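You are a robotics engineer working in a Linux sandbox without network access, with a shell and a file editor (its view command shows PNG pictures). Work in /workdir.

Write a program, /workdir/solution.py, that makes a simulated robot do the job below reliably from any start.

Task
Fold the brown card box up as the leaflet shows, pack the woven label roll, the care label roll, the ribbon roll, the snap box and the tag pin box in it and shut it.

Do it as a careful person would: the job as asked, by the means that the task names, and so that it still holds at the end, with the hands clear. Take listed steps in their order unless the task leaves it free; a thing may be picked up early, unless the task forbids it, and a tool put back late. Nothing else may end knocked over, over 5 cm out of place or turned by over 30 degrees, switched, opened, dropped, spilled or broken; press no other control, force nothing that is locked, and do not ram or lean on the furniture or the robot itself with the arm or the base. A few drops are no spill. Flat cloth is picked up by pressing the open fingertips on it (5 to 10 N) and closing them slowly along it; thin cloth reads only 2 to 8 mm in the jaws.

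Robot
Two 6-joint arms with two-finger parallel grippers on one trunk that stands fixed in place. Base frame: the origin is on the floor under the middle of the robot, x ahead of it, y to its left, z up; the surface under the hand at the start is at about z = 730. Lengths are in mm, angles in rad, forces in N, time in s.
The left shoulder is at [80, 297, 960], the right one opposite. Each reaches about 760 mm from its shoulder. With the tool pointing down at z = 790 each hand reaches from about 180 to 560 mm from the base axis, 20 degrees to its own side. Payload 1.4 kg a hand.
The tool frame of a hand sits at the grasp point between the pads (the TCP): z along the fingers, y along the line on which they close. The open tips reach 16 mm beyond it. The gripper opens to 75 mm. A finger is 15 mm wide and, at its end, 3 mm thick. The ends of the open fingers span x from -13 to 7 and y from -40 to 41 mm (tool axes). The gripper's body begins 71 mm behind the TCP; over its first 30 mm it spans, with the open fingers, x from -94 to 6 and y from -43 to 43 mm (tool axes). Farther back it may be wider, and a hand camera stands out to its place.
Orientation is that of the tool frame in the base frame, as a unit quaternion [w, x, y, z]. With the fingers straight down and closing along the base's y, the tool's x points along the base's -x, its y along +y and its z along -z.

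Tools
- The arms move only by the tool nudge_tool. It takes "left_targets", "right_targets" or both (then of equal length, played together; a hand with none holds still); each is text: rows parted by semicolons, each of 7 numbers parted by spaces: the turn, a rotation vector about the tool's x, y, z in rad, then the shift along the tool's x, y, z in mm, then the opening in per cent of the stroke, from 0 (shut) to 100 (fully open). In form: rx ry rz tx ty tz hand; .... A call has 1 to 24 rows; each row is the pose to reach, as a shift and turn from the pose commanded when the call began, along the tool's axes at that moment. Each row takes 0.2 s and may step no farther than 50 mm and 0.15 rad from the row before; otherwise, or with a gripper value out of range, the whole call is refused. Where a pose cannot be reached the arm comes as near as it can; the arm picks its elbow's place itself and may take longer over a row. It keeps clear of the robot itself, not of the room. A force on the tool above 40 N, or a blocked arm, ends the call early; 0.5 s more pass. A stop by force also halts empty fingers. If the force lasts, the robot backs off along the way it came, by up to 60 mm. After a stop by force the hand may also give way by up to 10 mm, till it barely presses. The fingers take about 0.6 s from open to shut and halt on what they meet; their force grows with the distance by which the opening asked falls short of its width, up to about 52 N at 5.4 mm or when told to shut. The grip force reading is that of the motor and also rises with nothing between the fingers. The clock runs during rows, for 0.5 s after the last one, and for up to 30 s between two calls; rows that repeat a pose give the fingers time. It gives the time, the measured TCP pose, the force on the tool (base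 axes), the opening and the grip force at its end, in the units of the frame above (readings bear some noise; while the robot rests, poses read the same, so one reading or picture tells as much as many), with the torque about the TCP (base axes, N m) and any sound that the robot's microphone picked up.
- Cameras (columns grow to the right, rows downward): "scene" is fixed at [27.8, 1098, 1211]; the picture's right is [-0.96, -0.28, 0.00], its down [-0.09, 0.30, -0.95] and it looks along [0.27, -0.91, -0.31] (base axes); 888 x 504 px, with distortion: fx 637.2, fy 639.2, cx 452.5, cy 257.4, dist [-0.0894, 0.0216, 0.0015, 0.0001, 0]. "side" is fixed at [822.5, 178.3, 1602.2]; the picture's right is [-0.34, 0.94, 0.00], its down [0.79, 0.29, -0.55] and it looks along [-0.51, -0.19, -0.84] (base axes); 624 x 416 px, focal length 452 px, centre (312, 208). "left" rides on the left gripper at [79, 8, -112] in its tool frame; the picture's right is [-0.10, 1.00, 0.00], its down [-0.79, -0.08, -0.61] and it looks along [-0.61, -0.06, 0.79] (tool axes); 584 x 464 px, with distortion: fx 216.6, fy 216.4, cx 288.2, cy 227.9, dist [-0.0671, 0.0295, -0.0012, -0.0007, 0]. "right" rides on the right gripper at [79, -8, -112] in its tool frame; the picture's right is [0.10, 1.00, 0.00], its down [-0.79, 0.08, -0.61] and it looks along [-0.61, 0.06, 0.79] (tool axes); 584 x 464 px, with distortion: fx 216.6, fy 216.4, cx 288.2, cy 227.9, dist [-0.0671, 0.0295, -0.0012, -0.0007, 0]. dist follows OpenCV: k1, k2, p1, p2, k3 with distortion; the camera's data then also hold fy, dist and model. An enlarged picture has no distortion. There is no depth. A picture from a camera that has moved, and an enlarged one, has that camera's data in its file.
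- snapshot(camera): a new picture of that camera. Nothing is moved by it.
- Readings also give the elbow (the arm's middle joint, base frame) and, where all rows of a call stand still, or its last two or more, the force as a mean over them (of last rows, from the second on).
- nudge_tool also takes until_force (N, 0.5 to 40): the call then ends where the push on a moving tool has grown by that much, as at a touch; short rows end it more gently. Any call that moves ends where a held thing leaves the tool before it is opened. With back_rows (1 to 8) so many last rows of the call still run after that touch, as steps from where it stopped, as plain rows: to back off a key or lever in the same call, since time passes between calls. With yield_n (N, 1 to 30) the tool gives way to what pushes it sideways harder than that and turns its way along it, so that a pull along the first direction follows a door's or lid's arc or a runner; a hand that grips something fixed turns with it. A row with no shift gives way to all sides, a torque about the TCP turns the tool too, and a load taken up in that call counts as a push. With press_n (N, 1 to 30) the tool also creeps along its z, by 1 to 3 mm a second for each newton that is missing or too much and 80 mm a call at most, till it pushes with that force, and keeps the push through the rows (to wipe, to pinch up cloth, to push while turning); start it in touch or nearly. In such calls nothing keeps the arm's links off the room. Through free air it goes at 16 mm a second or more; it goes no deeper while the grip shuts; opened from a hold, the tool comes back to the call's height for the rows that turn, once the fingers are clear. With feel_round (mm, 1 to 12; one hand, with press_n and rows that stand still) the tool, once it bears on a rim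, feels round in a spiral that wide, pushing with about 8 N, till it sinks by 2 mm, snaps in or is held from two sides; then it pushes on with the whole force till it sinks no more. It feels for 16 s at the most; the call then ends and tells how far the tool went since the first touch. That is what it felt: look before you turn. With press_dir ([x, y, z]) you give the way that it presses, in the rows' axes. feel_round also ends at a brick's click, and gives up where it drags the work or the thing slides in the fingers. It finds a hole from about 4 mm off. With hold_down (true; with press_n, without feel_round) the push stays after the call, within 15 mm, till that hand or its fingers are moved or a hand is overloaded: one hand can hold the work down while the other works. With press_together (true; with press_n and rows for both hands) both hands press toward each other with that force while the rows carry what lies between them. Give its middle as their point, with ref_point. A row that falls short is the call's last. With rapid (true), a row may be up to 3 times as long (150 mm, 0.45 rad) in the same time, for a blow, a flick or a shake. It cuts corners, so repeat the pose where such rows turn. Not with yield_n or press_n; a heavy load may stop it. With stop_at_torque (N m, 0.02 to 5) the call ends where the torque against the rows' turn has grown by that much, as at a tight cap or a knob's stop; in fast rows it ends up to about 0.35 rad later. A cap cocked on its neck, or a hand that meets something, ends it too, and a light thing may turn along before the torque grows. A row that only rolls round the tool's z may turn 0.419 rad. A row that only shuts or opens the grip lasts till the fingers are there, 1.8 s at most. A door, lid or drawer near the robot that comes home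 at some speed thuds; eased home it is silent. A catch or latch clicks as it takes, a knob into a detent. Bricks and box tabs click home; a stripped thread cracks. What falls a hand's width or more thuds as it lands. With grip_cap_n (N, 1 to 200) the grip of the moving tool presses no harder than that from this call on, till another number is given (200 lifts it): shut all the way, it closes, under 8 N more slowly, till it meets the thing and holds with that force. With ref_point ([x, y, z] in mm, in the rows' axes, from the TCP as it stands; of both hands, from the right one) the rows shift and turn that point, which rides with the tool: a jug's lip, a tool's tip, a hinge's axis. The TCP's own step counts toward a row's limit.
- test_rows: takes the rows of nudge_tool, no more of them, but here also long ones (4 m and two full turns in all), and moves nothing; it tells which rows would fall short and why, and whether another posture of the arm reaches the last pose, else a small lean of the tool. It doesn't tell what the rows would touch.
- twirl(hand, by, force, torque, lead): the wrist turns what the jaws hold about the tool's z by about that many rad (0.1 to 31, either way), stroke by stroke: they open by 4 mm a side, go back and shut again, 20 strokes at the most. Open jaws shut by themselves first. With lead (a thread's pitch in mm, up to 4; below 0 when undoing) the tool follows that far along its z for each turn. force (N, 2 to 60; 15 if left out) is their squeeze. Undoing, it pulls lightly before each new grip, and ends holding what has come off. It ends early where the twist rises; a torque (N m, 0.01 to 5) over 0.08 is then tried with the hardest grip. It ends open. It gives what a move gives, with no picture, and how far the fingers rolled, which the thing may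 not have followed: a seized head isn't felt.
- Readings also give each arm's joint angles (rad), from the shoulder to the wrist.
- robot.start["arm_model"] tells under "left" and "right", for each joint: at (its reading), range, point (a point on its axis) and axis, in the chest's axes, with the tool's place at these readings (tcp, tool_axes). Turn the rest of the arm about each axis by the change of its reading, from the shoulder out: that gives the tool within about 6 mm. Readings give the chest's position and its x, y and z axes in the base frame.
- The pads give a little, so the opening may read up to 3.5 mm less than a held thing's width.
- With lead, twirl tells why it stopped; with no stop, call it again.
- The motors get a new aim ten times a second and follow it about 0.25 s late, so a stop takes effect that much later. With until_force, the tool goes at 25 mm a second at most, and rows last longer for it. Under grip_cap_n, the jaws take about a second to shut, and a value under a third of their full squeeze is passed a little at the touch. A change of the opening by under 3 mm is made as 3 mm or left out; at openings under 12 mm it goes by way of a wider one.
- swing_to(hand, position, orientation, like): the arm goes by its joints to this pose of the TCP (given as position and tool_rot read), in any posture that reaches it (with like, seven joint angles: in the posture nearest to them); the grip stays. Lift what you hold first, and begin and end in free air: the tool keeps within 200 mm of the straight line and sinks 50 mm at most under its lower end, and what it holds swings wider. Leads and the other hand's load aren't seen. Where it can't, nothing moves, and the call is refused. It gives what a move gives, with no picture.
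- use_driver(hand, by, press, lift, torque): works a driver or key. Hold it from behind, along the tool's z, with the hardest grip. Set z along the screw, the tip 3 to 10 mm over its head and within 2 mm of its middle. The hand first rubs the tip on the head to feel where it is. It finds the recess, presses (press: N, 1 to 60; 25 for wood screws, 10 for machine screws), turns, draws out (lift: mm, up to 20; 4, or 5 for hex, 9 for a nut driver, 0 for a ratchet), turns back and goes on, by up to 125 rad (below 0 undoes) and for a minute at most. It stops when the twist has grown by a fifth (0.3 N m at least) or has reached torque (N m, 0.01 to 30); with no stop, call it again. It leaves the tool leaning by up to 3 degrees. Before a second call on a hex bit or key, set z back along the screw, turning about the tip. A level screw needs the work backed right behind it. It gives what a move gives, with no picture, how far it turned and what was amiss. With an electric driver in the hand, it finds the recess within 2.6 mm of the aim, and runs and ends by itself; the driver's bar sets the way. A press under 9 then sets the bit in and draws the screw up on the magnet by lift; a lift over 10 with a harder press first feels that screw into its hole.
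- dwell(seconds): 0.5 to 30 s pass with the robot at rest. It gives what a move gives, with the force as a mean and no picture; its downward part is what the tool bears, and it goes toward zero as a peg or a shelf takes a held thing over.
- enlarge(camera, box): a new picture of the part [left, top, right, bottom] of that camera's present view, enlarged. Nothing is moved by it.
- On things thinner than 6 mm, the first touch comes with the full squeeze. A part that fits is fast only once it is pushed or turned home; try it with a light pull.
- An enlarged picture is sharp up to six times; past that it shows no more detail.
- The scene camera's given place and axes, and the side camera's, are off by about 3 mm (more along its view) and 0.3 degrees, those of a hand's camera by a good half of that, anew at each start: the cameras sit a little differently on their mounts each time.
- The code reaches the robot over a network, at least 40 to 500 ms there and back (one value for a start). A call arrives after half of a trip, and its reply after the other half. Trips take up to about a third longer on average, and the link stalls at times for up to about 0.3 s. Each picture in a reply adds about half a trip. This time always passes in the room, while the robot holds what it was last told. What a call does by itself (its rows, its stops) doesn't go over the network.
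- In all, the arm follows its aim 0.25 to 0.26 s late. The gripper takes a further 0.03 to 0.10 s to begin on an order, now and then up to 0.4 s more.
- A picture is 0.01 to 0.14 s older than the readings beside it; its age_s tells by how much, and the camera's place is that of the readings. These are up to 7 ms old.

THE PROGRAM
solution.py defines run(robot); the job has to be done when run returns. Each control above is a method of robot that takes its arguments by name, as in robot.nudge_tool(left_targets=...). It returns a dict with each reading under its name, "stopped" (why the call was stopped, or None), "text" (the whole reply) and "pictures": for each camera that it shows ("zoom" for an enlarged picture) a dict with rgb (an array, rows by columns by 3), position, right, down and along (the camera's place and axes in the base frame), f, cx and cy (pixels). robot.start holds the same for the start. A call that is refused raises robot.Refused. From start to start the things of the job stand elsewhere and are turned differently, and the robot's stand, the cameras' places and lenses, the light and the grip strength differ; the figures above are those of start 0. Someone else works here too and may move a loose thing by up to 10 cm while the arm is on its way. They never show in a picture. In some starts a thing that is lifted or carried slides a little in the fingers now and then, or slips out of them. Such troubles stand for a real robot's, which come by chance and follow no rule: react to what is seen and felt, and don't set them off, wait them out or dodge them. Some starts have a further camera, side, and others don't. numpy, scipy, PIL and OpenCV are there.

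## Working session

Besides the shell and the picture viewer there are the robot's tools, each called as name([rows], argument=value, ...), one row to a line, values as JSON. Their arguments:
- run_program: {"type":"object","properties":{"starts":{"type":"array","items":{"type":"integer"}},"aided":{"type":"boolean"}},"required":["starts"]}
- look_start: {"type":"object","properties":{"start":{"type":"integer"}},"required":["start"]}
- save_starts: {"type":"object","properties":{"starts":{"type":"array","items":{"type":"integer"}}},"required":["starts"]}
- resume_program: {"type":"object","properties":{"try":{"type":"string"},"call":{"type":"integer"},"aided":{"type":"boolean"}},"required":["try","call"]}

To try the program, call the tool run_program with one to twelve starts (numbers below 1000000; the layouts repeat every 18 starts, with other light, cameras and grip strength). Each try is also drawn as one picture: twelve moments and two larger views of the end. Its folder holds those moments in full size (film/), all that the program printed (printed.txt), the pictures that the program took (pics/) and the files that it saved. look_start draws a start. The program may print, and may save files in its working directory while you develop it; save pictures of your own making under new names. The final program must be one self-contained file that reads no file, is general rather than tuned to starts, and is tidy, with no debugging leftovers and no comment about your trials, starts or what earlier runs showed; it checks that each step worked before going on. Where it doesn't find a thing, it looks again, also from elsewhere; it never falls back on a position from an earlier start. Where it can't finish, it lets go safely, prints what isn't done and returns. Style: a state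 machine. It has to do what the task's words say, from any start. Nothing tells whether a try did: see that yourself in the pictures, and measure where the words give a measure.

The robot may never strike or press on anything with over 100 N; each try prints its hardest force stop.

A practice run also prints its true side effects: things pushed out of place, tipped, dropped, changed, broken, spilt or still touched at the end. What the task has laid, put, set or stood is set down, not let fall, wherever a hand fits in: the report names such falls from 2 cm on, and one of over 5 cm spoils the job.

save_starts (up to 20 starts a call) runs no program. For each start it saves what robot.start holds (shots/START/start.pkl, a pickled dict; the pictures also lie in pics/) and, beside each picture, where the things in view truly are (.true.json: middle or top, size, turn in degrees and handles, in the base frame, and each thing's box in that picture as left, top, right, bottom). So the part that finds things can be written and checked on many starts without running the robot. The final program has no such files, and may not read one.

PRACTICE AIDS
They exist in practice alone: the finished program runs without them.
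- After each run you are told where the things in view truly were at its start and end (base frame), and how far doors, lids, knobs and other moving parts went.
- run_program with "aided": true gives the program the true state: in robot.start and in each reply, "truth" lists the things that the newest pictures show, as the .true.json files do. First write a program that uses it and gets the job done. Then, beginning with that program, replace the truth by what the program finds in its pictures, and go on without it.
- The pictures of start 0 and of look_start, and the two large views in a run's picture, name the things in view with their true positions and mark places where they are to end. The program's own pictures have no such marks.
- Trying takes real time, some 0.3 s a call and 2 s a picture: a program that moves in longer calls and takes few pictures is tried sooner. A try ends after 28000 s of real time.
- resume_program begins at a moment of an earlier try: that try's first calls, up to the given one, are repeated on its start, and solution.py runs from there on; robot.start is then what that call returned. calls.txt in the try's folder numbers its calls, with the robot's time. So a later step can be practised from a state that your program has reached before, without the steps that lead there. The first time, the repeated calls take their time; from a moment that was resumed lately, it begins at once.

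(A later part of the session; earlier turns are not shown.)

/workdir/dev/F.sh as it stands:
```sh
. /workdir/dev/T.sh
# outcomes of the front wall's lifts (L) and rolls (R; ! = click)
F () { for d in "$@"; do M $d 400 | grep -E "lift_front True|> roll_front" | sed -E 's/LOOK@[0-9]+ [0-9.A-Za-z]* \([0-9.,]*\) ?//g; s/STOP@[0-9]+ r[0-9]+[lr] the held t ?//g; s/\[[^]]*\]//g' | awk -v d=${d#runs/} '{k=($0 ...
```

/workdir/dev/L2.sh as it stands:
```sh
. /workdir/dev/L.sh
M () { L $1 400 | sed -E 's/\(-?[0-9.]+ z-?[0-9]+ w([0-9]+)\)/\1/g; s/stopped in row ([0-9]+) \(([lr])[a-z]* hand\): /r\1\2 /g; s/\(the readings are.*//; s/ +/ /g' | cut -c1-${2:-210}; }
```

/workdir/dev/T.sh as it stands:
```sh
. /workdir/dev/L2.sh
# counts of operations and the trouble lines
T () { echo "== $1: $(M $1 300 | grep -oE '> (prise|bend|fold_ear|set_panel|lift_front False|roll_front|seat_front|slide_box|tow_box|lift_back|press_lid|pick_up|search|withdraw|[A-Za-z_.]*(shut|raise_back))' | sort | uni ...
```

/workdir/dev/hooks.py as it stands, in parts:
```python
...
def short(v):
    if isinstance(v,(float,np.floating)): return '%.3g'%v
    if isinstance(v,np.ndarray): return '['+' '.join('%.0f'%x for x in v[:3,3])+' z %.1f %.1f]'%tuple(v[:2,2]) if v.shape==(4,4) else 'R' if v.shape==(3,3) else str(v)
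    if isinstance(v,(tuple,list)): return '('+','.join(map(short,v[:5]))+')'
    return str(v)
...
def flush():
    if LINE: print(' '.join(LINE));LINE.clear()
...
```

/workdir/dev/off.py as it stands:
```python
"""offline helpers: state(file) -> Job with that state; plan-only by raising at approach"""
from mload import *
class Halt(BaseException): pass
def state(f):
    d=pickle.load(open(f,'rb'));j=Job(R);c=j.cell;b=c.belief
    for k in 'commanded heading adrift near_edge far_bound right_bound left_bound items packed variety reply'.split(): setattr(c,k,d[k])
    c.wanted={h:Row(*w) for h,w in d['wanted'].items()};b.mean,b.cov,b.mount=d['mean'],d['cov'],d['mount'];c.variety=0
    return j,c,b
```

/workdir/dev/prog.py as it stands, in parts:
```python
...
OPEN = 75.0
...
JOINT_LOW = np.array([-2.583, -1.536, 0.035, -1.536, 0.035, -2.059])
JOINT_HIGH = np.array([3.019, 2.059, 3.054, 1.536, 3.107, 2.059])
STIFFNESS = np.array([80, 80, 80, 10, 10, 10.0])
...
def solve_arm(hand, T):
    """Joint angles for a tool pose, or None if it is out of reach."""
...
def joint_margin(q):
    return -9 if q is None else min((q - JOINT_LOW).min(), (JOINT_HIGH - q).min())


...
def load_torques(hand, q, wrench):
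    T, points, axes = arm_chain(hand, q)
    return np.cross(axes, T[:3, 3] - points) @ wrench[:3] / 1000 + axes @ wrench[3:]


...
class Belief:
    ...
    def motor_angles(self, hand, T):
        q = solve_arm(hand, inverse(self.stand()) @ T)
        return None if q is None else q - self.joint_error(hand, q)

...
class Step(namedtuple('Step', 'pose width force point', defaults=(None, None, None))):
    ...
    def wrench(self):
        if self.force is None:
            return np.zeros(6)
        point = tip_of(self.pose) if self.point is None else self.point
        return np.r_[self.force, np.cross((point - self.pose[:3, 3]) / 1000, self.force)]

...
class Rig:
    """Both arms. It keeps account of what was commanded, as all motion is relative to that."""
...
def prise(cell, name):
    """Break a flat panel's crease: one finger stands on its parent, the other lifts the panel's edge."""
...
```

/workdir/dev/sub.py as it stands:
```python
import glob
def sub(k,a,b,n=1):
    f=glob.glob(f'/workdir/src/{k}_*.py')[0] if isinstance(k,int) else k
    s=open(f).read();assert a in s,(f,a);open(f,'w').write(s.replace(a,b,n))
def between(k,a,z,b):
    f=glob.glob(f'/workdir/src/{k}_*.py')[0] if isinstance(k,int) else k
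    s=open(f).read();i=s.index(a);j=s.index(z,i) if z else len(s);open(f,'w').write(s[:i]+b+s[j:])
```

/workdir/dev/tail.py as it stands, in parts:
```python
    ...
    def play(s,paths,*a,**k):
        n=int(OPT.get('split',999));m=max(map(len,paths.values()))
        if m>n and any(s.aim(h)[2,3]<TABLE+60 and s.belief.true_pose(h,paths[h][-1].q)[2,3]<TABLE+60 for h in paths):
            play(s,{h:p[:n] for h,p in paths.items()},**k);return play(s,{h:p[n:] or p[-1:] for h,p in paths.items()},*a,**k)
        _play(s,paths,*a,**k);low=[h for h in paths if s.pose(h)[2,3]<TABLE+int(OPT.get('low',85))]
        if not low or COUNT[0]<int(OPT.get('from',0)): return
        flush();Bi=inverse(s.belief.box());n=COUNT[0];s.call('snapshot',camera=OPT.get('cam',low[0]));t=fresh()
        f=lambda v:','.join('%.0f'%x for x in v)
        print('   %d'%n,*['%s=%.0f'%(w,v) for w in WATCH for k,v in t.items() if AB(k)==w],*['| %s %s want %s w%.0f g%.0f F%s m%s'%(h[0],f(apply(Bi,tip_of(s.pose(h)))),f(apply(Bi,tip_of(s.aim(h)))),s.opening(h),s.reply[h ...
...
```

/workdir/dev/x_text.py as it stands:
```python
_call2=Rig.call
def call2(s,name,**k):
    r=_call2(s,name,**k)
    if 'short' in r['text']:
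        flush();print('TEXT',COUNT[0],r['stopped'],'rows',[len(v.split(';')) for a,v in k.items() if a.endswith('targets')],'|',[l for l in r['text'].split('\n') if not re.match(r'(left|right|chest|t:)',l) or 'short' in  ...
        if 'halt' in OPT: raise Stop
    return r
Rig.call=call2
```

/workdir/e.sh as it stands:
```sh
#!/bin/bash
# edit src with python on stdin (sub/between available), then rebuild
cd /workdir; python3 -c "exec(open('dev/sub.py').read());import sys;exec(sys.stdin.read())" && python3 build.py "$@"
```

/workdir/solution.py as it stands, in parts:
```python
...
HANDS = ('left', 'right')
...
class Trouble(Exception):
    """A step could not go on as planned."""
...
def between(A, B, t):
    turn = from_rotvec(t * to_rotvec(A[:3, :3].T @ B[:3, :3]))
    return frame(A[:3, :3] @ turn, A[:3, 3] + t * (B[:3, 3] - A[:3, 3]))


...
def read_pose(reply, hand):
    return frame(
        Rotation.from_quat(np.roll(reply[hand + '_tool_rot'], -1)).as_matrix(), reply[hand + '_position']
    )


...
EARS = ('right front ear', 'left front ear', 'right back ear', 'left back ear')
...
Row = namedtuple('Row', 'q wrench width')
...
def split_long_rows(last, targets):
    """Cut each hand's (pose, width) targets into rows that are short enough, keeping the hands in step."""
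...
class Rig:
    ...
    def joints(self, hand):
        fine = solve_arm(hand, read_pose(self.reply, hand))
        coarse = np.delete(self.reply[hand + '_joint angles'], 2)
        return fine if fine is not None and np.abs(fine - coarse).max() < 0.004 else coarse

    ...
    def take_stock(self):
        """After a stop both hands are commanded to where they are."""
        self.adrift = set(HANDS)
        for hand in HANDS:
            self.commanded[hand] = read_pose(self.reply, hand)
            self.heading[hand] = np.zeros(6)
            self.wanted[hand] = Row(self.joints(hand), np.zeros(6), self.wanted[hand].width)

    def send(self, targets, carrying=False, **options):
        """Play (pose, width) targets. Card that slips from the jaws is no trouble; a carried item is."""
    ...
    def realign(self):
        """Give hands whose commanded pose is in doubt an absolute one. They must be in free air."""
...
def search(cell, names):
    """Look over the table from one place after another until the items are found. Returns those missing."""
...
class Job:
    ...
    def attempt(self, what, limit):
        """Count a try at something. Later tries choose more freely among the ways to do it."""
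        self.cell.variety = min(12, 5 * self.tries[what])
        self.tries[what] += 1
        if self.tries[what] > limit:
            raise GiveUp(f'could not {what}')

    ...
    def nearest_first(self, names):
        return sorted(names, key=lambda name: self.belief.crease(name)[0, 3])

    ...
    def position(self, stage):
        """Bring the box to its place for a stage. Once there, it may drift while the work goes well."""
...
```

```bash
cd /workdir; cat > /tmp/q2.py <<'EOF'
import sys;sys.path.insert(0,'/workdir/dev')
from off import *
import glob
def show(f,name):
    j,c,b=state(f)
    def best(o):
        x=o[0];print(f[14:],name,x.hand,'slack %.0f'%x.slack,x.choice);h=x.hand
        for st in KS[0](x.choice)[:2]:
            q=b.motor_angles(h,st.pose);give=load_torques(h,q,st.wrench())/STIFFNESS
            print('   q',q.round(2),'cmd',(q+give).round(2),'margin %.2f'%joint_margin(q+give))
        raise Halt
    c.best=best;KS=[0];_o=c.options
    def options(ch,steps_of,*a,**k): KS[0]=steps_of;return _o(ch,steps_of,*a,**k)
    c.options=options
    try: prise(c,name)
    except Halt: pass
show('/workdir/runs/131_start56/s0459.pkl','flap')
show('/workdir/runs/131_start57/s0463.pkl','flap')
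show('/workdir/runs/131_start84/s0475.pkl','flap')
print(JOINT_LOW,JOINT_HIGH)
EOF
cd dev; python3 /tmp/q2.py; . ./T.sh; cd ..; for r in runs/126* runs/131*; do M $r 700 | grep "prise flap" | grep -v SHORT | sed -E "s#^#$(basename $r) #; s/LOOK@[0-9]+ [0-9.]+ \([^)]*\)//" | cut -c1-150; done
```

```text
131_start56/s0459.pkl flap right slack 23 Grip(station=0, lean=0, roll=-1, tilt=0)
   q [0.35 0.73 1.83 0.6  1.55 0.44] cmd [0.35 0.82 1.87 0.53 1.65 0.44] margin 1.01
   q [0.47 0.82 1.63 0.84 1.76 0.56] cmd [0.47 0.91 1.67 0.71 1.79 0.59] margin 0.83
131_start57/s0463.pkl flap right slack 25 Grip(station=0, lean=0, roll=-1, tilt=0)
   q [0.36 0.73 1.82 0.61 1.54 0.44] cmd [0.36 0.82 1.86 0.53 1.64 0.44] margin 1.00
   q [0.47 0.82 1.63 0.83 1.75 0.56] cmd [0.47 0.91 1.67 0.71 1.79 0.59] margin 0.83
131_start84/s0475.pkl flap right slack 25 Grip(station=-25, lean=0, roll=-1, tilt=0)
   q [0.37 0.67 1.94 0.56 1.52 0.42] cmd [0.37 0.76 1.98 0.48 1.63 0.42] margin 1.06
   q [0.49 0.76 1.75 0.79 1.73 0.55] cmd [0.49 0.85 1.78 0.66 1.77 0.57] margin 0.88
[-2.583 -1.536  0.035 -1.536  0.035 -2.059] [3.019 2.059 3.054 1.536 3.107 2.059]
126_start37 [523]> prise flap R s25 (0,0,-1,0) 75 74 61 59 56 75 54 54 51 = True
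126_start39 [468]> prise flap R s25 (0,0,-1,0) 75 74 70 62 60 75 57 57 56 = True
126_start39 > prise flap R s25 (0,0,-1,0) 75 74 60 55 53 75 55 54 50 = True
126_start40 [446]> prise flap R s25 (0,0,-1,0) 75 75 62 58 57 75 58 58 55 = True
126_start41 [511]> prise flap R s25 (0,0,-1,0)  74 74 59 59 57 75 58 58 56 = True
126_start46 [729]> prise flap R s25 (0,0,-1,0)  74 74 62 58 55 75 55 55 54 = True
126_start46 > prise flap R s25 (0,0,-1,0)  75 74 57 52 42 = False 383,91,178 flap=21/19
131_start54 [522]> prise flap R s25 (0,0,-1,0) 75 75 64 60 59 74 60 59 58 = True
131_start55 [469]> prise flap R s25 (0,0,-1,0) 75 75 61 58 57 75 58 57 55 = True
131_start56 [501]> prise flap R s25 (0,0.07,-1,0) 75 75 58 58 54 75 54 53 50 = True
131_start58 [402]> prise flap R s25 (0,0,-1,0) 75 74 57 57 56 75 56 56 52 = True
131_start62 [498]> prise flap R s25 (0,0,-1,0) 75 75 60 56 54 74 56 52 48 = True
131_start70 [407]> prise flap R s25 (-25,0,-1,0) 75 74 61 59 55 74 54 53 49 = True
131_start83 [468]> prise flap L s25 (0,0,1,0) 74 74 61 60 56 75 55 53 45 = True
131_start84 > prise flap R s25 (-55,0,-1,0)  75 74 60 54 51 75 52 50 49 = True
```

```bash
cd /workdir; cat > dev/x_text2.py <<'EOF'
_call2=Rig.call
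def call2(s,name,**k):
    if COUNT[0] in(468,469) and name=='nudge_tool':
        flush();print('ROWS',COUNT[0],k['right_targets'][:420])
        print('TEST',s.robot.test_rows(right_targets=k['right_targets'])['text'][:300])
    r=_call2(s,name,**k)
    if COUNT[0] in(469,470):
        flush();print('TEXT',COUNT[0],r['stopped'],[l for l in r['text'].split('\n') if not re.match(r'(left_|chest)',l)]);print('cmd q',solve_arm('right',s.commanded['right']).round(3))
        if COUNT[0]==470: raise Stop
    return r
Rig.call=call2
EOF
python3 build.py dev calls=480 resume=/workdir/runs/131_start56/s0459.pkl extra=x_text2.py
```

```text
3572 lines; long: []
```

resume_program(try="131_start56", call=459)

```text
start 56: the program ran to its end; ended at 880 s after 13 calls; force stops 0; side effects: trims box lid is still touched; picture: runs/135_start56/film.png
truly, at the start (base frame, mm): brown card box middle [383.0, 56.0, 731.0], turned 179.0 degrees; woven label roll middle [649.0, -163.0, 739.0], turned -44.0 degrees; brown card box inside top [383.0, 55.0, 733.0], turned 179.0 degrees; care label roll middle [672.0, -25.0, 740.0], turned 43.0 degrees; ribbon roll middle [595.0, 93.0, 738.0], turned 7.0 degrees; snap box middle [587.0, 339.0, 740.0], turned -136.0 degrees; tag pin box middle [645.0, 163.0, 740.0], turned 81.0 degrees; brown card box wall top middle [385.0, 171.0, 731.0], turned to -0.0 degrees (shut 90.0, open 0.0); brown card box inner wall middle [386.0, 197.0, 731.0], turned to 0.0 degrees (shut 90.0, open 0.0); brown card box front wall middle [385.0, 146.0, 731.0], turned to -0.0 degrees (shut 90.0, open 0.0); brown card box right front ear middle [266.0, 151.0, 731.0], turned to -0.0 degrees (shut 90.0, open 0.0); brown card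 box right side middle [264.0, 59.0, 731.0], turned to 0.0 degrees (shut 90.0, open 0.0); brown card box left front ear middle [504.0, 145.0, 731.0], turned to -0.0 degrees (shut 90.0, open 0.0); brown card box right back ear middle [262.0, -30.0, 731.0], turned to 0.0 degrees (shut 90.0, open 0.0); brown card box right lid wing middle [270.0, -117.0, 731.0], turned to 0.0 degrees (shut 90.0, open 0.0); brown card box left side middle [502.0, 54.0, 731.0], turned to 0.0 degrees (shut 90.0, open 0.0)
truly, at the end (base frame, mm): brown card box middle [393.0, 90.0, 732.0], turned 174.0 degrees; woven label roll middle [649.0, -163.0, 739.0], turned -44.0 degrees; brown card box inside top [393.0, 88.0, 733.0], turned 174.0 degrees; care label roll middle [672.0, -25.0, 740.0], turned 43.0 degrees; ribbon roll middle [595.0, 93.0, 738.0], turned 7.0 degrees; snap box middle [587.0, 339.0, 740.0], turned -136.0 degrees; tag pin box middle [645.0, 163.0, 740.0], turned 81.0 degrees; brown card box lid flap middle [368.0, -162.0, 733.0], turned to 5.4 degrees (shut 90.0, open 0.0); brown card box lid middle [376.0, -82.0, 731.0], turned to 0.0 degrees (shut 90.0, open 0.0); brown card box left lid wing middle [465.0, -94.0, 748.0], turned to 97.1 degrees (shut 90.0, open 0.0); brown card box right lid wing middle [286.0, -76.0, 748.0], turned to 97.2 degrees (shut 90.0, open 0.0); brown card box back wall middle [384.0, 1.0, 732.0], turned to -0.0 degrees (shut 90.0, open 0.0); brown card box left back ear middle [458.0, 18.0, 754.0], turned to 85.3 degrees (shut 90.0, open 0.0); brown card box right back ear middle [316.0, 34.0, 754.0], turned to 90.7 degrees (shut 90.0, open 0.0); brown card box left side middle [490.0, 81.0, 754.0], turned to 89.1 degrees (shut 90.0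, open 0.0); brown card box right side middle [297.0, 99.0, 754.0], turned to 89.6 degrees (shut 90.0, open 0.0)
truly, parts that move: brown card box wall top turns from 90 (shut) to 0 (open) degrees: -0 at the start, -0 to 88.6 on the way, 88.6 at the end; brown card box inner wall turns from 90 (shut) to 0 (open) degrees: 0 at the start, 0 to 90.5 on the way, 90.5 at the end; brown card box front wall turns from 90 (shut) to 0 (open) degrees: -0 at the start, -0 to 89.3 on the way, 89.3 at the end; brown card box right front ear turns from 90 (shut) to 0 (open) degrees: -0 at the start, -0 to -0 on the way, -0 at the end; brown card box right side turns from 90 (shut) to 0 (open) degrees: 0 at the start, 0 to 89.6 on the way, 89.6 at the end; brown card box left front ear turns from 90 (shut) to 0 (open) degrees: -0 at the start, -0 to 89.6 on the way, 89.6 at the end; brown card box right back ear turns from 90 (shut) to 0 (open) degrees: 0 at the start, 0 to 90.8 on the way, 90.7 at the end; brown card box right lid wing turns from 90 (shut) to 0 (open) degrees: 0 at the start, 0 to 97.2 on the way, 97.2 at the end
```

```bash
cd /workdir; cut -c1-1100 runs/135_start56/printed.txt | head -14 | grep -v "^ *$"
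```

```text
[459]
> prise flap R s23 (0,0,-1,0) (-0.1 z-1 w75) (0.4 z-0 w75) (0.1 z-1 w59) (0.3 z-1 w58)
ROWS 468 0.08566 -0.01993 0.00579 -3.42246 -4.74602 -0.67437 0.00000; 0.11771 -0.02645 0.01198 -5.58723 2.17210 -1.51734 0.00000; 0.15246 -0.03520 0.01912 -8.09960 8.82401 -1.76727 0.00000; 0.18738 -0.04467 0.02727 -10.67533 15.58106 -1.43752 0.00000; 0.18738 -0.04467 0.02727 -10.67533 15.58106 -1.43752 0.00000; 0.18738 -0.04467 0.02727 -10.67533 15.58106 -1.43752 0.00000
TEST every row is in reach
TEXT 469 None ['t: 878.1', 'right_position: [372.4, -153.0, 753.2]', 'right_tool_rot: [-0.018, 0.039, 0.993, -0.108]', 'right_contact_force: [-2.5, -6.3, 21.8]', 'right_mean force: [-2.26, -6.97, 21.81]', 'right_ft_torque: [0.68, -0.03, 0.04]', 'right_gripper_width: 56.9', 'right_grip_force: 14.0', 'right_joint angles: [0.457, 0.822, 0.0, 1.634, 0.819, 1.744, 0.548]', 'right_elbow: [252.1, -205.9, 1140.0]', "right joints allow a turn about the tool's z of: [1.396, -2.793]"]
cmd q [0.4 0.8 1.8 0.5 1.6 0.5]
(-0.1 z-1 w57)
ROWS 469 -0.00000 0.00000 0.00000 0.00000 -0.00000 0.00000 100.00000; 0.02240 -0.03086 -0.01169 -9.20829 -19.61363 -0.19915 100.00000; 0.08368 -0.01723 -0.02146 -5.05928 -38.78725 1.00916 100.00000; 0.01554 0.00662 -0.02435 -0.67783 -34.92823 1.43120 100.00000; -0.01937 0.01000 -0.02762 0.26243 -36.57071 2.42429 100.00000; -0.05448 0.01310 -0.03073 1.17649 -38.14107 3.50742 100.00000; -0.08980 0.01589 -0.03367 2.05400 -39.631
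TEST every row is in reach
SHORT@470 0
TEXT 470 None ['t: 880.0', 'right_position: [371.1, -159.7, 758.1]', 'right_tool_rot: [-0.02, 0.037, 0.992, -0.122]', 'right_contact_force: [0.1, -0.8, 0.9]', 'right_ft_torque: [0.04, 0.05, 0.0]', 'right_gripper_width: 74.9', 'right_grip_force: 0.1', 'right_joint angles: [0.454, 0.815, 0.0, 1.632, 0.846, 1.768, 0.545]', 'right_elbow: [251.0, -206.9, 1141.1]', "right hand out of reach, approached as far as the arm can: row 1 (row 1: the arm can't take that pose from this posture; short by 0.0 mm and 0.052 rad)", "right joints allow a turn about the tool's z of: [1.396, -2.618]"]
cmd q [0.5 0.9 1.7 0.7 1.7 0.6]
stopped at 470
```

```bash
cd /workdir; ./e.sh dev calls=470 resume=/workdir/runs/131_start56/s0459.pkl extra=x_text.py <<'EOF'
sub(6,"        opened=rock[-1]._replace(width=OPEN)\n","        opened=rock[-1]._replace(width=OPEN,force=0.9*rock[-1].force)\n")
EOF
```

```text
3572 lines; long: []
```

resume_program(try="131_start56", call=459)

```text
start 56: the program ran to its end; ended at 889 s after 15 calls; force stops 0; side effects: none; picture: runs/136_start56/film.png
truly, at the start (base frame, mm): brown card box middle [383.0, 56.0, 731.0], turned 179.0 degrees; woven label roll middle [649.0, -163.0, 739.0], turned -44.0 degrees; brown card box inside top [383.0, 55.0, 733.0], turned 179.0 degrees; care label roll middle [672.0, -25.0, 740.0], turned 43.0 degrees; ribbon roll middle [595.0, 93.0, 738.0], turned 7.0 degrees; snap box middle [587.0, 339.0, 740.0], turned -136.0 degrees; tag pin box middle [645.0, 163.0, 740.0], turned 81.0 degrees; brown card box wall top middle [385.0, 171.0, 731.0], turned to -0.0 degrees (shut 90.0, open 0.0); brown card box inner wall middle [386.0, 197.0, 731.0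], turned to 0.0 degrees (shut 90.0, open 0.0); brown card box front wall middle [385.0, 146.0, 731.0], turned to -0.0 degrees (shut 90.0, open 0.0); brown card box right front ear middle [266.0, 151.0, 731.0], turned to -0.0 degrees (shut 90.0, open 0.0); brown card box right side middle [264.0, 59.0, 731.0], turned to 0.0 degrees (shut 90.0, open 0.0); brown card box left front ear middle [504.0, 145.0, 731.0], turned to -0.0 degrees (shut 90.0, open 0.0); brown card box right back ear middle [262.0, -30.0, 731.0], turned to 0.0 degrees (shut 90.0, open 0.0); brown card box right lid wing middle [270.0, -117.0, 731.0], turned to 0.0 degrees (shut 90.0, open 0.0); brown card box left side middle [502.0, 54.0, 731.0], turned to 0.0 degrees (shut 90.0, open 0.0)
truly, at the end (base frame, mm): brown card box middle [393.0, 81.0, 732.0], turned 174.0 degrees; woven label roll middle [649.0, -163.0, 739.0], turned -44.0 degrees; brown card box inside top [393.0, 79.0, 733.0], turned 174.0 degrees; care label roll middle [672.0, -25.0, 740.0], turned 43.0 degrees; ribbon roll middle [595.0, 93.0, 738.0], turned 7.0 degrees; snap box middle [587.0, 339.0, 740.0], turned -136.0 degrees; tag pin box middle [645.0, 163.0, 740.0], turned 81.0 degrees; brown card box lid flap middle [368.0, -171.0, 735.0], turned to 9.7 degrees (shut 90.0, open 0.0); brown card box lid middle [376.0, -92.0, 731.0], turned to 0.0 degrees (shut 90.0, open 0.0); brown card box left lid wing middle [465.0, -103.0, 748.0], turned to 97.1 degrees (shut 90.0, open 0.0); brown card box right lid wing middle [286.0, -86.0, 748.0], turned to 97.1 degrees (shut 90.0, open 0.0); brown card box back wall middle [384.0, -8.0, 732.0], turned to -0.0 degrees (shut 90.0, open 0.0); brown card box left back ear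 middle [458.0, 9.0, 754.0], turned to 85.3 degrees (shut 90.0, open 0.0); brown card box right back ear middle [316.0, 25.0, 754.0], turned to 90.7 degrees (shut 90.0, open 0.0); brown card box left side middle [489.0, 71.0, 754.0], turned to 89.1 degrees (shut 90.0, open 0.0); brown card box right side middle [297.0, 90.0, 754.0], turned to 89.6 degrees (shut 90.0, open 0.0)
truly, parts that move: brown card box wall top turns from 90 (shut) to 0 (open) degrees: -0 at the start, -0 to 88.6 on the way, 88.6 at the end; brown card box inner wall turns from 90 (shut) to 0 (open) degrees: 0 at the start, 0 to 90.5 on the way, 90.5 at the end; brown card box front wall turns from 90 (shut) to 0 (open) degrees: -0 at the start, -0 to 89.3 on the way, 89.3 at the end; brown card box right front ear turns from 90 (shut) to 0 (open) degrees: -0 at the start, -0 to -0 on the way, -0 at the end; brown card box right side turns from 90 (shut) to 0 (open) degrees: 0 at the start, 0 to 89.6 on the way, 89.6 at the end; brown card box left front ear turns from 90 (shut) to 0 (open) degrees: -0 at the start, -0 to 89.6 on the way, 89.6 at the end; brown card box right back ear turns from 90 (shut) to 0 (open) degrees: 0 at the start, 0 to 90.8 on the way, 90.7 at the end; brown card box right lid wing turns from 90 (shut) to 0 (open) degrees: 0 at the start, 0 to 97.2 on the way, 97.1 at the end
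```

```bash
cd /workdir; cut -c1-400 runs/136_start56/printed.txt | head -8 | grep -v "^ *$"
```

```text
[459]
> prise flap R s23 (0,0,-1,0) (-0.1 z-1 w75) (0.3 z-1 w75) (0.1 z-1 w60) (0.3 z-1 w58) (-0.3 z-1 w57) (0.9 z-1 w74) (0.2 z-1 w58) (0.3 z-1 w57) (0.5 z-0 w54) = True
[474]
stopped at 474
```

```bash
cd /workdir; grep -rhoE "(left|right) hand out of reach[^]]{0,260}" runs/*/printed.txt | sed -E 's/[0-9]+\.[0-9]+/N/g' | cut -c1-230 | sort | uniq -c | sort -rn | head -14; grep -n "short by" solution.py | cut -c1-260
```

```text
      2 right hand out of reach, approached as far as the arm can: row 5 (row 5: the arm would meet the other arm; short by N mm and N rad)'
      2 right hand out of reach, approached as far as the arm can: row 4 (row 4: the arm would meet the robot's body; short by N mm and N rad)", 'the right forearm leant on something, up to 8 N'
      2 right hand out of reach, approached as far as the arm can: row 4 (row 4: the arm would meet the robot's body; short by N mm and N rad)"
      2 right hand out of reach, approached as far as the arm can: row 3 (row 3: the arm would meet the other arm; short by N mm and N rad)'
      2 right hand out of reach, approached as far as the arm can: row 10 (row 10: the arm would meet the robot's body; short by N mm and N rad)"
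      2 left hand out of reach, approached as far as the arm can: row 6 (row 6: the arm would meet the other arm; short by N mm and N rad)'
      2 left hand out of reach, approached as far as the arm can: row 3 (row 3: the arm would meet the other arm; short by N mm and N rad)'
      2 left hand out of reach, approached as far as the arm can: row 15 (row 15: the arm would meet the other arm; short by N mm and N rad)'
      1 right hand out of reach, approached as far as the arm can: row 1 (row 1: the arm can't take that pose from this posture; short by N mm and N rad)", "right joints allow a turn about the tool's z of: [N, -N
      1 right hand out of reach, approached as far as the arm can: row 1 (row 1: the arm can't take that pose from this posture; short by N mm and N rad)"
      1 left hand out of reach, approached as far as the arm can: row 4 (row 4: the arm would meet the robot's body; short by N mm and N rad)"
1143:        misses = [float(mm) for mm in re.findall('short by ([\\d.]+) mm', reply['text'])]
3455:    if 'short by' in r['text']: note('SHORT@%d'%COUNT[0],max(map(float,re.findall(r'short by ([\d.]+) mm',r['text'])),default=0))
```

```bash
cd /workdir; ./e.sh dev calls=1500 <<'EOF'
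between(4,"            self.commanded.update({hand:rows[hand][n-1][0] for hand in rows})\n","    def realign(self):",'''            short=re.search(r'as far as the arm can: row (\\d+)',reply['text']);n=int(short[1]) if short else n
            self.commanded.update({hand:rows[hand][n-1][0] for hand in rows})
            if short: self.rest_here(rows);raise Trouble('a pose was out of reach')
            rows={hand:rows[hand][n:] for hand in rows}
''')
between(4,"    def take_stock(self):","    def send(",'''    def rest_here(self,hands):
        """Give up the motion of hands whose call has ended early."""
        for hand in hands:
            self.adrift.add(hand);self.heading[hand]=np.zeros(6)
            self.wanted[hand]=Row(self.joints(hand),np.zeros(6),self.wanted[hand].width)
''')
between(4,"            if reply['stopped'] and(carrying","            short=re.search",'''            if reply['stopped']:
                before=self.commanded;self.commanded={hand:read_pose(reply,hand) for hand in HANDS}
                if carrying or 'left the tool' not in reply['text']: self.rest_here(HANDS);raise Trouble(f"stopped: {reply['stopped']}")
                n=int(re.search(r'in row (\\d+)',reply['text'])[1])-1;self.adrift=set(HANDS)
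                rest={hand:rows.get(hand,[(before[hand],self.wanted[hand].width)]*left)[n:] for hand in HANDS}
                rows=split_long_rows(self.commanded,rest);continue
''')
sub(4,'''"""Play (pose, width) targets. Card that slips from the jaws is no trouble; a carried item is."""''','''"""Play (pose, width) targets. Card that slips from the jaws is no trouble; a carried item is.

        After a stop both hands are commanded to where they are. A row that falls short is a call's last.
        """''')
sub(8,"'walls':(372,48,42,5),","'walls':(372,48,42,5),'near ear':(396,48,42,1),")
sub(8,"        for name in EARS[::-1]:\n","        near,far=self.nearest_first(EARS[:2])\n        for name in(*self.nearest_first(EARS[2:])[::-1],far,near):\n")
sub(8,"self.attempt(f'fold the {name}',8);self.position('walls');","self.attempt(f'fold the {name}',8);self.position('near ear' if name==near else 'walls');")
EOF
grep -n "take_stock\|check_reach" src/* solution.py dev/*.py | head; awk '/^def plan_front/,/^def lift_back/' src/6_folding.py
```

```text
3571 lines; long: []
def plan_front(cell,key_steps,rows,counter):
    crease=cell.belief.crease('front');obstacles=cell.obstacles(skip=FRONT_WALL)
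    workers=cell.options(grips((-15,0,15)),key_steps,lambda grip:abs(grip.station)/5+120*abs(grip.lean),obstacles)
    worker,helper,_=cell.team(workers,cell.holders(product((-35,0,35),rows),obstacles,counter*crease[:3,0]))
    return worker.hand,worker.choice,pressing(helper.choice[0])
def lift_front(cell,fully):
    """Push on the edge of the flat front wall: a little way to break its creases, or fully upright."""
    belief=cell.belief;crease=belief.crease('front');span,lift,shove=95.5,4.1,10.5
    def at(grip,x,z,force=None): return finger(crease,grip,x,z,force,60,-0.12,outer=True)
    def chord(grip,angle,push):
        c,s=cos_sin(angle);return at(grip,(span-1)*c,(span-1)*s-HALF_CARD,(-push,(lift*min(1,angle/17)-push*s)/c))
    def arc(grip,angle):
        c,s=cos_sin(angle);return at(grip,(span-1)*c+2*s,0.9*(span-1)*s-4,(-lift*(1.7-0.6*s),0.3*lift*c))
    def key_steps(grip): return[at(grip,span,0,(-7,0)),arc(grip,90) if fully else chord(grip,25,shove),at(grip,span+8,60)]
    hand,grip,hold_down=plan_front(cell,key_steps,(30,45),4)
    hold_down=cell.approach(hand,at(grip,span+9,0),hold_down);crease=belief.crease('front')
    cell.descend(hand,[at(grip,span+9,8)],hold_down);crease=raised(crease,cell.touch_down(hand,at(grip,span+9,-HALF_CARD)))
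    cell.braced(hand,[at(grip,span,-HALF_CARD,(-5,-2.5))],hold_down,0.8,30,hold=1)
    if fully:
        cell.move(hand,[arc(grip,angle) for angle in range(6,61,3)],60)
        cell.follow(hand,[[arc(grip,angle) for angle in angles] for angles in((68,76,84),(88,92))],5,14);cell.stay(hand,5)
        cell.move(hand,[arc(grip,75),at(grip,55,72),at(grip,85,70),at(grip,85,125)],100)
    else:
        way=[chord(grip,angle,shove) for angle in[*np.linspace(2,25,13)]+[25]*5]
        cell.move(hand,[at(grip,span,0,(-shove,-1))]*3+way+[chord(grip,25,8)],60)
        cell.move(hand,[chord(grip,17,6),chord(grip,8,3),at(grip,span+12,8),at(grip,span+14,60)])
    cell.let_go(OTHER[hand])
    for name in FRONT_WALL: belief.expect(name,48 if fully and name=='front' else 1,5 if fully else 2)
    for name in SIDES+EARS[:2]: belief.loosen(name,3*fully)
def front_point(angles,depth,offset=0):
    """A point (x, z) at some depth on the inner wall, and that wall's normal."""
    c,s=cos_sin(np.cumsum(angles));normal=np.array([-s[2],c[2]])
    return np.array([45,6.7,depth])@np.c_[c,s]-offset*normal,normal
LOCKED=dict(zip(FRONT_WALL+SIDES+EARS[:2],(89.4,88,91,90,90,89.6,89.6)))
def roll_front(cell):
    """Raise the front wall, roll the inner wall down behind it with one finger, and pinch the two together.

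    Leaning the pinch inwards then drives the inner finger down, and with it the tabs into their slots.
    """
    belief=cell.belief;crease=belief.crease('front');front,top,inner=(belief.angle(name) for name in FRONT_WALL)
    def at(grip,z,force=None,width=52,tilt=0,x=2.5):
        """The outer finger is at x, the inner one at height z."""
        return finger(crease,grip,x-width/np.hypot(1,tilt),z,force,width,-tilt)
    def pinch(grip,z,width,down=0,lean=0.08): return at(grip,z,(0,-down),max(width,9),-lean)._replace(width=width)
    def on_inner(grip,angles,force):
        (x,z),normal=front_point(angles,33,2);return finger(crease,grip,x,z,force*normal,52,-0.55)
    def way_up(grip):
        if front>80: return[at(grip,26,None,40,x=12)]
        if top+inner>50: return[at(grip,58,(push,0),tilt=0.55,x=x) for x,push in((85,0),(32,0),(2.5,-4))]
        start=np.array([front,0.8*(top+inner),0.2*(top+inner)]);upright=np.r_[91,start[1:]+[10,6]]
        way=[*np.linspace(start,upright,6),*np.linspace(upright,(91,62,12),4)[1:]]
        return[on_inner(grip,start-[14,0,0],0)]+[on_inner(grip,angles,min(4.5,1.5+i/2)) for i,angles in enumerate(way)]
    def near_top(grip,z,down,width=26): return at(grip,z,(-3,-down),width,0.55)
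    def key_steps(grip):
        way=way_up(grip);return[way[0],way[-1],near_top(grip,45,23),pinch(grip,16,12,15,0.3),way[0].up(45)]
    hand,grip,hold_down=plan_front(cell,key_steps,(20,38),3)
    hold_down=cell.approach(hand,way_up(grip)[0],hold_down,45);crease=belief.crease('front')
    cell.descend(hand,way_up(grip)[:1],hold_down,3*crease[:3,0])
    if front<=80:
        "# A press close to the wall top bends the first of its creases. That set later draws the tabs down."
        cell.clicks=0;cell.follow(hand,[way_up(grip)[1:]],5,7,2,60);cell.move(hand,[near_top(grip,54,7,38)],40,grip_cap_n=55)
        for down in(11,15,19,23):
            step=near_top(grip,45,down);cell.move(hand,[step],40,hold=4)
            if cell.reached(hand,step)[2]<step.point[2]-3: break
        cell.stay(hand,10)
    cell.move(OTHER[hand],[pressing(hold_down.pose,12)]);down=3*(front<=80)
    for width in(26,21,16,11,3):
        step=pinch(grip,np.interp(width,[17,38],[14,25]),width,down)
        cell.move(hand,[step],30,hold=2,grip_cap_n=55);down=np.clip(down+0.2*(cell.reached(hand,step)-step.point)[2],0,9)
    z=np.clip(tip_of(cell.pose(hand))[2]-crease[2,3],8,25)
    for lean in(0.2,0.3,0.38):
        cell.move(hand,[pinch(grip,z,3,15,lean)],hold=2)
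        if cell.clicks>1: break
    opened=pinch(grip,z,9,0,lean)._replace(width=30);cell.move(hand,[pinch(grip,z,3,4,lean)],hold=1)
    cell.move(hand,[opened]*3+[at(grip,z+5,None,26,x=10),at(grip,80,None,26,x=10)]);cell.let_go(OTHER[hand])
    for name,angle in LOCKED.items():
        if cell.clicks or name in FRONT_WALL: belief.expect(name,angle,4)
def seat_front(cell):
    """Press on the rolled front wall with the fingertips across it, so that its tabs are fully home."""
    for name,angle in LOCKED.items(): cell.belief.expect(name,angle,0.7)
    def seat(choice):
        crease=cell.belief.crease('front');station,lean,roll=choice
        return pressing(tool(apply(crease,[-4,station,47]),lean*crease[:3,1]-UP,roll*crease[:3,0]),25)
    def key_steps(choice): return[seat(choice),seat(choice).up(45)]
    choices=product((-25,0,25),(-0.2,0,0.2),(1,-1))
    plan=cell.best(cell.options(choices,key_steps,lambda c:abs(c[0])/10+20*abs(c[1]),cell.obstacles(skip=FRONT_WALL)))
    hand=plan.hand;cell.approach(hand,seat(plan.choice),height=45);press=seat(plan.choice)
    press=press._replace(pose=cell.creep(hand,press.up(7))@press.pose)
    cell.move(hand,[press._replace(force=press.force*part) for part in(0,0.25,0.5,0.75,1)],hold=8);cell.let_go(hand)
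def lift_back(cell):
```

```bash
cd /workdir; . dev/F.sh; . dev/T.sh; for r in runs/131* runs/128* runs/126*; do M $r 900 | grep -E "set_panel|roll_front" | awk -v r=$(basename $r) '{ if (match($0,/rs=[0-9]+/)) a=substr($0,RSTART,RLENGTH); if (match($0,/ls=[0-9]+/)) b=substr($0,RSTART,RLENGTH); if ($0~/roll_front/) { f=""; if (match($0,/front=.*/)) f=substr($0,RSTART,RLENGTH); match($0,/roll_front [LR] s-?[0-9]+ \([^)]*\)/); g=substr($0,RSTART+11,RLENGTH-11); printf "%s %s %s %s %s %s\n", r, pa, pb, g, ($0~/click/?"CLICK":"no"), substr(f,1,44)} pa=a; pb=b }'; done | grep -v start59 | awk '{k=$1; c[k]++; l[k]=l[k] "\n" $0; if ($0~/ no /) bad[k]=1} END {for (k in c) if (bad[k]) print substr(l[k],2); else ok=ok " " substr(l[k],index(l[k],"rs="),11) ";"; print "first-try:" ok}'
```

```text
126_start46 rs=85 ls=84 L s-11 (0,-0.15,1,0) no front=11/16 top=9/-0 inner=0/-0
126_start46 rs=84 ls=72 L s-11 (-15,0,1,0) no front=16/19 top=1/-1 inner=4/-1
126_start46 rs=85 ls=73 L s-11 (-15,0,1,0) no front=15/18 top=1/-1 inner=5/-0
126_start46 rs=84 ls=75 L s11 (-15,0,1,0) no front=46/54 top=44/56 inner=25/2
126_start46 rs=85 ls=83 L s25 (-15,0,1,0) no front=54/55 top=53/57 inner=60/58
126_start46 rs=86 ls=85 L s25 (-15,0,1,0) CLICK front=88/90 top=65/77 inner=88/102
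126_start37 rs=90 ls=89 L s25 (-15,0,1,0) no front=89/90 top=68/70 inner=87/108
126_start37 rs=89 ls=89 L s25 (0,0,1,0) CLICK 
126_start38 rs=85 ls=84 L s25 (0,0,1,0) no front=51/52 top=15/56 inner=55/9
126_start38 rs=84 ls=84 L s25 (0,0,1,0) CLICK front=89/89 top=68/80 inner=85/99
131_start62 rs=84 ls=89 L s25 (-15,0,1,0) no front=50/53 top=60/54 inner=55/62
131_start62 rs=85 ls=89 L s25 (-15,0,1,0) CLICK front=89/90 top=65/78 inner=87/100
131_start54 rs=85 ls=86 L s25 (-15,0,1,0) no front=50/52 top=19/56 inner=49/4
131_start54 rs=85 ls=86 L s25 (-15,0,1,0) CLICK front=89/90 top=68/79 inner=84/100
131_start55 rs=90 ls=86 L s25 (0,0,1,0) no front=89/90 top=82/79 inner=106/100
131_start56 rs=85 ls=84 L s25 (0,0,1,0) no front=51/52 top=20/55 inner=49/8
131_start56 rs=84 ls=84 L s25 (0,0,1,0) no front=89/90 top=66/79 inner=121/100
131_start57 rs=85 ls=86 L s6 (-15,0,1,0) no front=49/52 top=28/57 inner=45/9
131_start57 rs=85 ls=86 L s25 (-15,0,1,0) no front=89/90 top=60/70 inner=121/108
131_start57 rs=91 ls=92 L s25 (0,0,1,0) CLICK front=89/90 top=67/78 inner=86/100
126_start40 rs=90 ls=85 L s25 (-15,0,1,0) no front=88/90 top=65/70 inner=120/108
126_start40 rs=90 ls=90 L s25 (0,0,1,0) CLICK front=88/90 top=67/79 inner=85/100
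128_start48 rs=86 ls=88 L s25 (-15,0,1,0) no front=89/90 top=68/70 inner=88/108
128_start48 rs=90 ls=90 L s25 (-15,0,1,0) CLICK front=89/90 top=64/78 inner=90/101
first-try: rs=86 ls=84; rs=84 ls=86; rs=90 ls=84; rs=90 ls=86; rs=84 ls=90; rs=86 ls=88; rs=90 ls=84; rs=90 ls=90; rs=86 ls=88; rs=90 ls=85; rs=90 ls=83; rs=85 ls=86;
```

```bash
cd /workdir; python3 build.py dev calls=380 resume=/workdir/runs/131_start59/s0377.pkl trace=front,top,inner,rs,ls split=30 cam=scene low=130 hands=1
```

```text
3571 lines; long: []
```

resume_program(try="131_start59", call=377, aided=true)

```text
start 59: the program ran to its end; ended at 737 s after 49 calls; force stops 0; side effects: none; picture: runs/137_start59/film.png
truly, at the start (base frame, mm): brown card box middle [327.0, 156.0, 731.0], turned 165.0 degrees; woven label roll middle [448.0, -174.0, 739.0], turned -93.0 degrees; brown card box inside top [327.0, 154.0, 733.0], turned 165.0 degrees; care label roll middle [504.0, -13.0, 740.0], turned 75.0 degrees; ribbon roll middle [549.0, 77.0, 738.0], turned 100.0 degrees; snap box middle [524.0, 168.0, 740.0], turned 53.0 degrees; tag pin box middle [537.0, 280.0, 740.0], turned 174.0 degrees; brown card box front wall middle [350.0, 242.0, 731.0], turned to -0.0 degrees (shut 90.0, open 0.0); brown card box wall top middle [356.0, 267.0, 731.0], turned to -0.0 degrees (shut 90.0, open 0.0); brown card box lid middle [283.0, -12.0, 731.0], turned to -0.0 degrees (shut 90.0, open 0.0); brown card box lid flap middle [263.0, -89.0, 731.0], turned to 0.0 degrees (shut 90.0, open 0.0); brown card box inner wall middle [363.0, 292.0, 731.0], turned to 0.0 degrees (shut 90.0, open 0.0); brown card box right front ear middle [235.0, 275.0, 731.0], turned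 to -0.0 degrees (shut 90.0, open 0.0); brown card box right lid wing middle [177.0, 13.0, 731.0], turned to 0.0 degrees (shut 90.0, open 0.0); brown card box right side middle [212.0, 186.0, 731.0], turned to 0.0 degrees (shut 90.0, open 0.0); brown card box left lid wing middle [387.0, -42.0, 731.0], turned to 0.0 degrees (shut 90.0, open 0.0)
truly, at the end (base frame, mm): brown card box middle [383.0, 11.0, 731.0], turned -176.0 degrees; woven label roll middle [319.0, -360.0, 739.0], turned -93.0 degrees; brown card box inside top [383.0, 9.0, 733.0], turned -176.0 degrees; care label roll middle [380.0, -310.0, 740.0], turned 46.0 degrees; ribbon roll middle [561.0, -252.0, 738.0], turned 67.0 degrees; snap box middle [488.0, -298.0, 740.0], turned 0.0 degrees; tag pin box middle [537.0, 280.0, 740.0], turned 174.0 degrees; brown card box inner wall middle [377.0, 96.0, 798.0], turned to 1.5 degrees (shut 90.0, open 0.0); brown card box wall top middle [376.0, 100.0, 773.0], turned to 40.0 degrees (shut 90.0, open 0.0); brown card box right back ear middle [310.0, -56.0, 760.0], turned to 95.3 degrees (shut 90.0, open 0.0); brown card box left back ear middle [463.0, -48.0, 758.0], turned to 87.9 degrees (shut 90.0, open 0.0); brown card box back wall middle [389.0, -78.0, 731.0], turned to -0.0 degrees (shut 90.0, open 0.0); brown card box front wall middle [377.0, 89.0, 751.0], turned to 58.1 degrees (shut 90.0, open 0.0); brown card box left front ear middle [451.0, 79.0, 759.0], turned to 89.5 degrees (shut 90.0, open 0.0); brown card box lid middle [395.0, -162.0, 731.0], turned to 0.0 degrees (shut 90.0, open 0.0); brown card box right front ear middle [304.0, 69.0, 761.0], turned to 89.3 degrees (shut 90.0, open 0.0)
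truly, parts that move: brown card box front wall turns from 90 (shut) to 0 (open) degrees: -0 at the start, -0.2 to 100.5 on the way, 58.1 at the end; brown card box wall top turns from 90 (shut) to 0 (open) degrees: -0 at the start, -0.6 to 69.6 on the way, 40 at the end; brown card box lid turns from 90 (shut) to 0 (open) degrees: -0 at the start, -0 to 0.6 on the way, 0 at the end; brown card box lid flap turns from 90 (shut) to 0 (open) degrees: 0 at the start, 0 to 0.2 on the way, 0.2 at the end; brown card box inner wall turns from 90 (shut) to 0 (open) degrees: 0 at the start, -0.6 to 13.2 on the way, 1.5 at the end; brown card box right front ear turns from 90 (shut) to 0 (open) degrees: -0 at the start, -40 to 164 on the way, 89.3 at the end; brown card box right lid wing turns from 90 (shut) to 0 (open) degrees: 0 at the start, 0 to 0.4 on the way, 0.4 at the end; brown card box right side turns from 90 (shut) to 0 (open) degrees: 0 at the start, 0 to 92.3 on the way, 74.7 at the end
```

```bash
cd /workdir; cut -c1-160 runs/137_start59/printed.txt | grep -v "^ *$" | head -40; ls runs/137_start59/pics | grep scene.png | tail -26 | tr '\n' ' '
```

```text
[377]
> roll_front L s25 (-15,0,1,0) R s12 ([372 -33 747 z 0.2 0.5],7.3) gap36
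   378 front=46 top=1 inner=1 rs=75 ls=85 | l -15,-162,75 want -15,-161,77 w52 g0 F0,0,0 m0,0,0
   380 front=46 top=1 inner=1 rs=75 ls=85 | l -15,-162,75 want -15,-161,77 w52 g0 F0,0,0 m1,0,1
LOOK@382 0.957 (0.957) [-8.2 -3.9 -1.4]
   383 front=46 top=1 inner=1 rs=75 ls=85 | l -15,-163,30 want -15,-161,32 w52 g0 F0,0,0 m-0,-1,1
   385 front=99 top=43 inner=13 rs=73 | l -15,-49,50 want -15,-51,46 w52 g1 F-0,1,-4 m3,-2,6
   387 front=98 top=48 inner=12 rs=72 | l -15,-46,50 want -15,-52,45 w38 g2 F0,3,-7 m1,1,8
   389 front=100 top=53 inner=10 rs=71 | l -17,-51,44 want -15,-58,39 w27 g4 F0,3,-11 m0,-0,12
   391 front=100 top=54 inner=10 rs=71 | l -17,-51,43 want -15,-58,39 w27 g5 F0,3,-15 m0,1,15
   393 front=100 top=55 inner=10 rs=71 | l -17,-52,42 want -15,-58,39 w28 g7 F0,3,-19 m2,2,19
   395 front=100 top=57 inner=10 rs=72 | l -15,-53,40 want -15,-58,39 w28 g8 F0,3,-23 m-0,1,23
   397 front=100 top=58 inner=10 rs=72 | l -15,-52,40 want -15,-58,39 w28 g8 F0,3,-23 m-1,-0,22
   399 front=100 top=58 inner=9 rs=73 | r 3,41,-1 want 0,38,1 w0 g0 F0,0,-12 m1,2,16
   401 front=100 top=60 inner=8 rs=74 | l -15,-48,50 want -15,-56,20 w26 g0 F0,0,-3 m3,-3,17
   403 front=100 top=62 inner=8 ls=75 | l -16,-48,47 want -15,-59,17 w21 g0 F0,0,-9 m-1,1,26
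   405 front=100 top=64 inner=8 ls=76 | l -15,-47,46 want -15,-61,15 w16 g0 F0,0,-9 m-0,2,26
   407 front=99 top=65 inner=8 ls=76 | l -17,-44,48 want -15,-64,14 w11 g1 F0,0,-9 m0,3,20
   409 front=98 top=67 inner=8 ls=78 | l -17,-41,47 want -15,-65,14 w3 g2 F0,0,-9 m1,3,18
   411 front=98 top=68 inner=8 ls=78 | l -16,-40,46 want -15,-65,26 w3 g0 F0,0,-15 m1,1,22
   413 front=98 top=69 inner=8 ls=78 | l -17,-40,46 want -15,-65,26 w3 g0 F0,0,-15 m2,1,23
   415 front=98 top=69 inner=8 ls=79 | l -16,-40,46 want -15,-65,27 w2 g0 F0,0,-15 m2,1,23
   417 front=97 top=70 inner=8 ls=79 | l -16,-41,48 want -15,-65,27 w3 g0 F0,0,-4 m3,0,13
   419 front=81 top=45 inner=2 rs=75 | l -14,-65,80 want -15,-64,80 w26 g0 F0,0,0 m1,1,-1
   421 front=78 top=45 inner=2 rs=75 | r -4,37,69 want 0,38,66 w0 g0 F0,0,0 m1,0,-2
  @426  1.00 373,5,184 [-9.7 -5.7 -0.4] rs=75 ls=80 front=57/58 top=29/40 inner=16/2
[426]
stopped at 426
431_scene.png 433_scene.png 436_scene.png 438_scene.png 440_scene.png 442_scene.png 444_scene.png 446_scene.png 448_scene.png 450_scene.png 452_scene.png 454_scene.png 456_scene.png 458_scene.png 460_scene.png 462_scene.png 464_scene.png 466_scene.png 468_scene.png 470_scene.png 472_scene.png 474_scene.png 
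```

```bash
cd /workdir; sed -i 's/^        flush();Bi=inverse(s.belief.box())/        flush();Bi=inverse(s.belief.box())/' dev/*.py; python3 build.py dev calls=435 resume=/workdir/runs/131_start59/s0433.pkl trace=front,top,inner,rs,ls,rfe,lfe split=30 cam=right low=130 hands=1
```

```text
3571 lines; long: []
```

resume_program(try="131_start59", call=433, aided=true)

```text
start 59: the program ran to its end; ended at 834 s after 47 calls; force stops 0; side effects: none; picture: runs/138_start59/film.png
truly, at the start (base frame, mm): brown card box middle [327.0, 156.0, 731.0], turned 165.0 degrees; woven label roll middle [448.0, -174.0, 739.0], turned -93.0 degrees; brown card box inside top [327.0, 154.0, 733.0], turned 165.0 degrees; care label roll middle [504.0, -13.0, 740.0], turned 75.0 degrees; ribbon roll middle [549.0, 77.0, 738.0], turned 100.0 degrees; snap box middle [524.0, 168.0, 740.0], turned 53.0 degrees; tag pin box middle [537.0, 280.0, 740.0], turned 174.0 degrees; brown card box front wall middle [350.0, 242.0, 731.0], turned to -0.0 degrees (shut 90.0, open 0.0); brown card box wall top middle [356.0, 267.0, 731.0], turned to -0.0 degrees (shut 90.0, open 0.0); brown card box lid middle [283.0, -12.0, 731.0], turned to -0.0 degrees (shut 90.0, open 0.0); brown card box lid flap middle [263.0, -89.0, 731.0], turned to 0.0 degrees (shut 90.0, open 0.0); brown card box inner wall middle [363.0, 292.0, 731.0], turned to 0.0 degrees (shut 90.0, open 0.0); brown card box right front ear middle [235.0, 275.0, 731.0], turned to -0.0 degrees (shut 90.0, open 0.0); brown card box right lid wing middle [177.0, 13.0, 731.0], turned to 0.0 degrees (shut 90.0, open 0.0); brown card box right side middle [212.0, 186.0, 731.0], turned to 0.0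 degrees (shut 90.0, open 0.0); brown card box left lid wing middle [387.0, -42.0, 731.0], turned to 0.0 degrees (shut 90.0, open 0.0)
truly, at the end (base frame, mm): brown card box middle [384.0, 9.0, 731.0], turned -176.0 degrees; woven label roll middle [319.0, -360.0, 739.0], turned -93.0 degrees; brown card box inside top [384.0, 7.0, 733.0], turned -176.0 degrees; care label roll middle [380.0, -310.0, 740.0], turned 46.0 degrees; ribbon roll middle [561.0, -252.0, 738.0], turned 67.0 degrees; snap box middle [488.0, -298.0, 740.0], turned 0.0 degrees; tag pin box middle [537.0, 280.0, 740.0], turned 174.0 degrees; brown card box inner wall middle [378.0, 87.0, 796.0], turned to 1.9 degrees (shut 90.0, open 0.0); brown card box wall top middle [377.0, 98.0, 773.0], turned to 56.6 degrees (shut 90.0, open 0.0); brown card box right back ear middle [310.0, -57.0, 760.0], turned to 95.2 degrees (shut 90.0, open 0.0); brown card box left back ear middle [461.0, -49.0, 756.0], turned to 87.9 degrees (shut 90.0, open 0.0); brown card box back wall middle [390.0, -80.0, 732.0], turned to 0.1 degrees (shut 90.0, open 0.0); brown card box front wall middle [378.0, 88.0, 751.0], turned to 57.5 degrees (shut 90.0, open 0.0); brown card box left front ear middle [449.0, 77.0, 756.0], turned to 89.7 degrees (shut 90.0, open 0.0); brown card box right front ear middle [304.0, 67.0, 761.0], turned to 89.2 degrees (shut 90.0, open 0.0); brown card box lid middle [396.0, -164.0, 732.0], turned to -0.2 degrees (shut 90.0, open 0.0)
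truly, parts that move: brown card box front wall turns from 90 (shut) to 0 (open) degrees: -0 at the start, -0 to 99.3 on the way, 57.5 at the end; brown card box wall top turns from 90 (shut) to 0 (open) degrees: -0 at the start, -0 to 96.5 on the way, 56.6 at the end; brown card box lid turns from 90 (shut) to 0 (open) degrees: -0 at the start, -0.2 to -0 on the way, -0.2 at the end; brown card box lid flap turns from 90 (shut) to 0 (open) degrees: 0 at the start, 0 to 0 on the way, 0 at the end; brown card box inner wall turns from 90 (shut) to 0 (open) degrees: 0 at the start, 0 to 13.2 on the way, 1.9 at the end; brown card box right front ear turns from 90 (shut) to 0 (open) degrees: -0 at the start, -0 to 140.4 on the way, 89.2 at the end; brown card box right lid wing turns from 90 (shut) to 0 (open) degrees: 0 at the start, 0 to 0 on the way, 0 at the end; brown card box right side turns from 90 (shut) to 0 (open) degrees: 0 at the start, 0 to 91.8 on the way, 75.1 at the end
```

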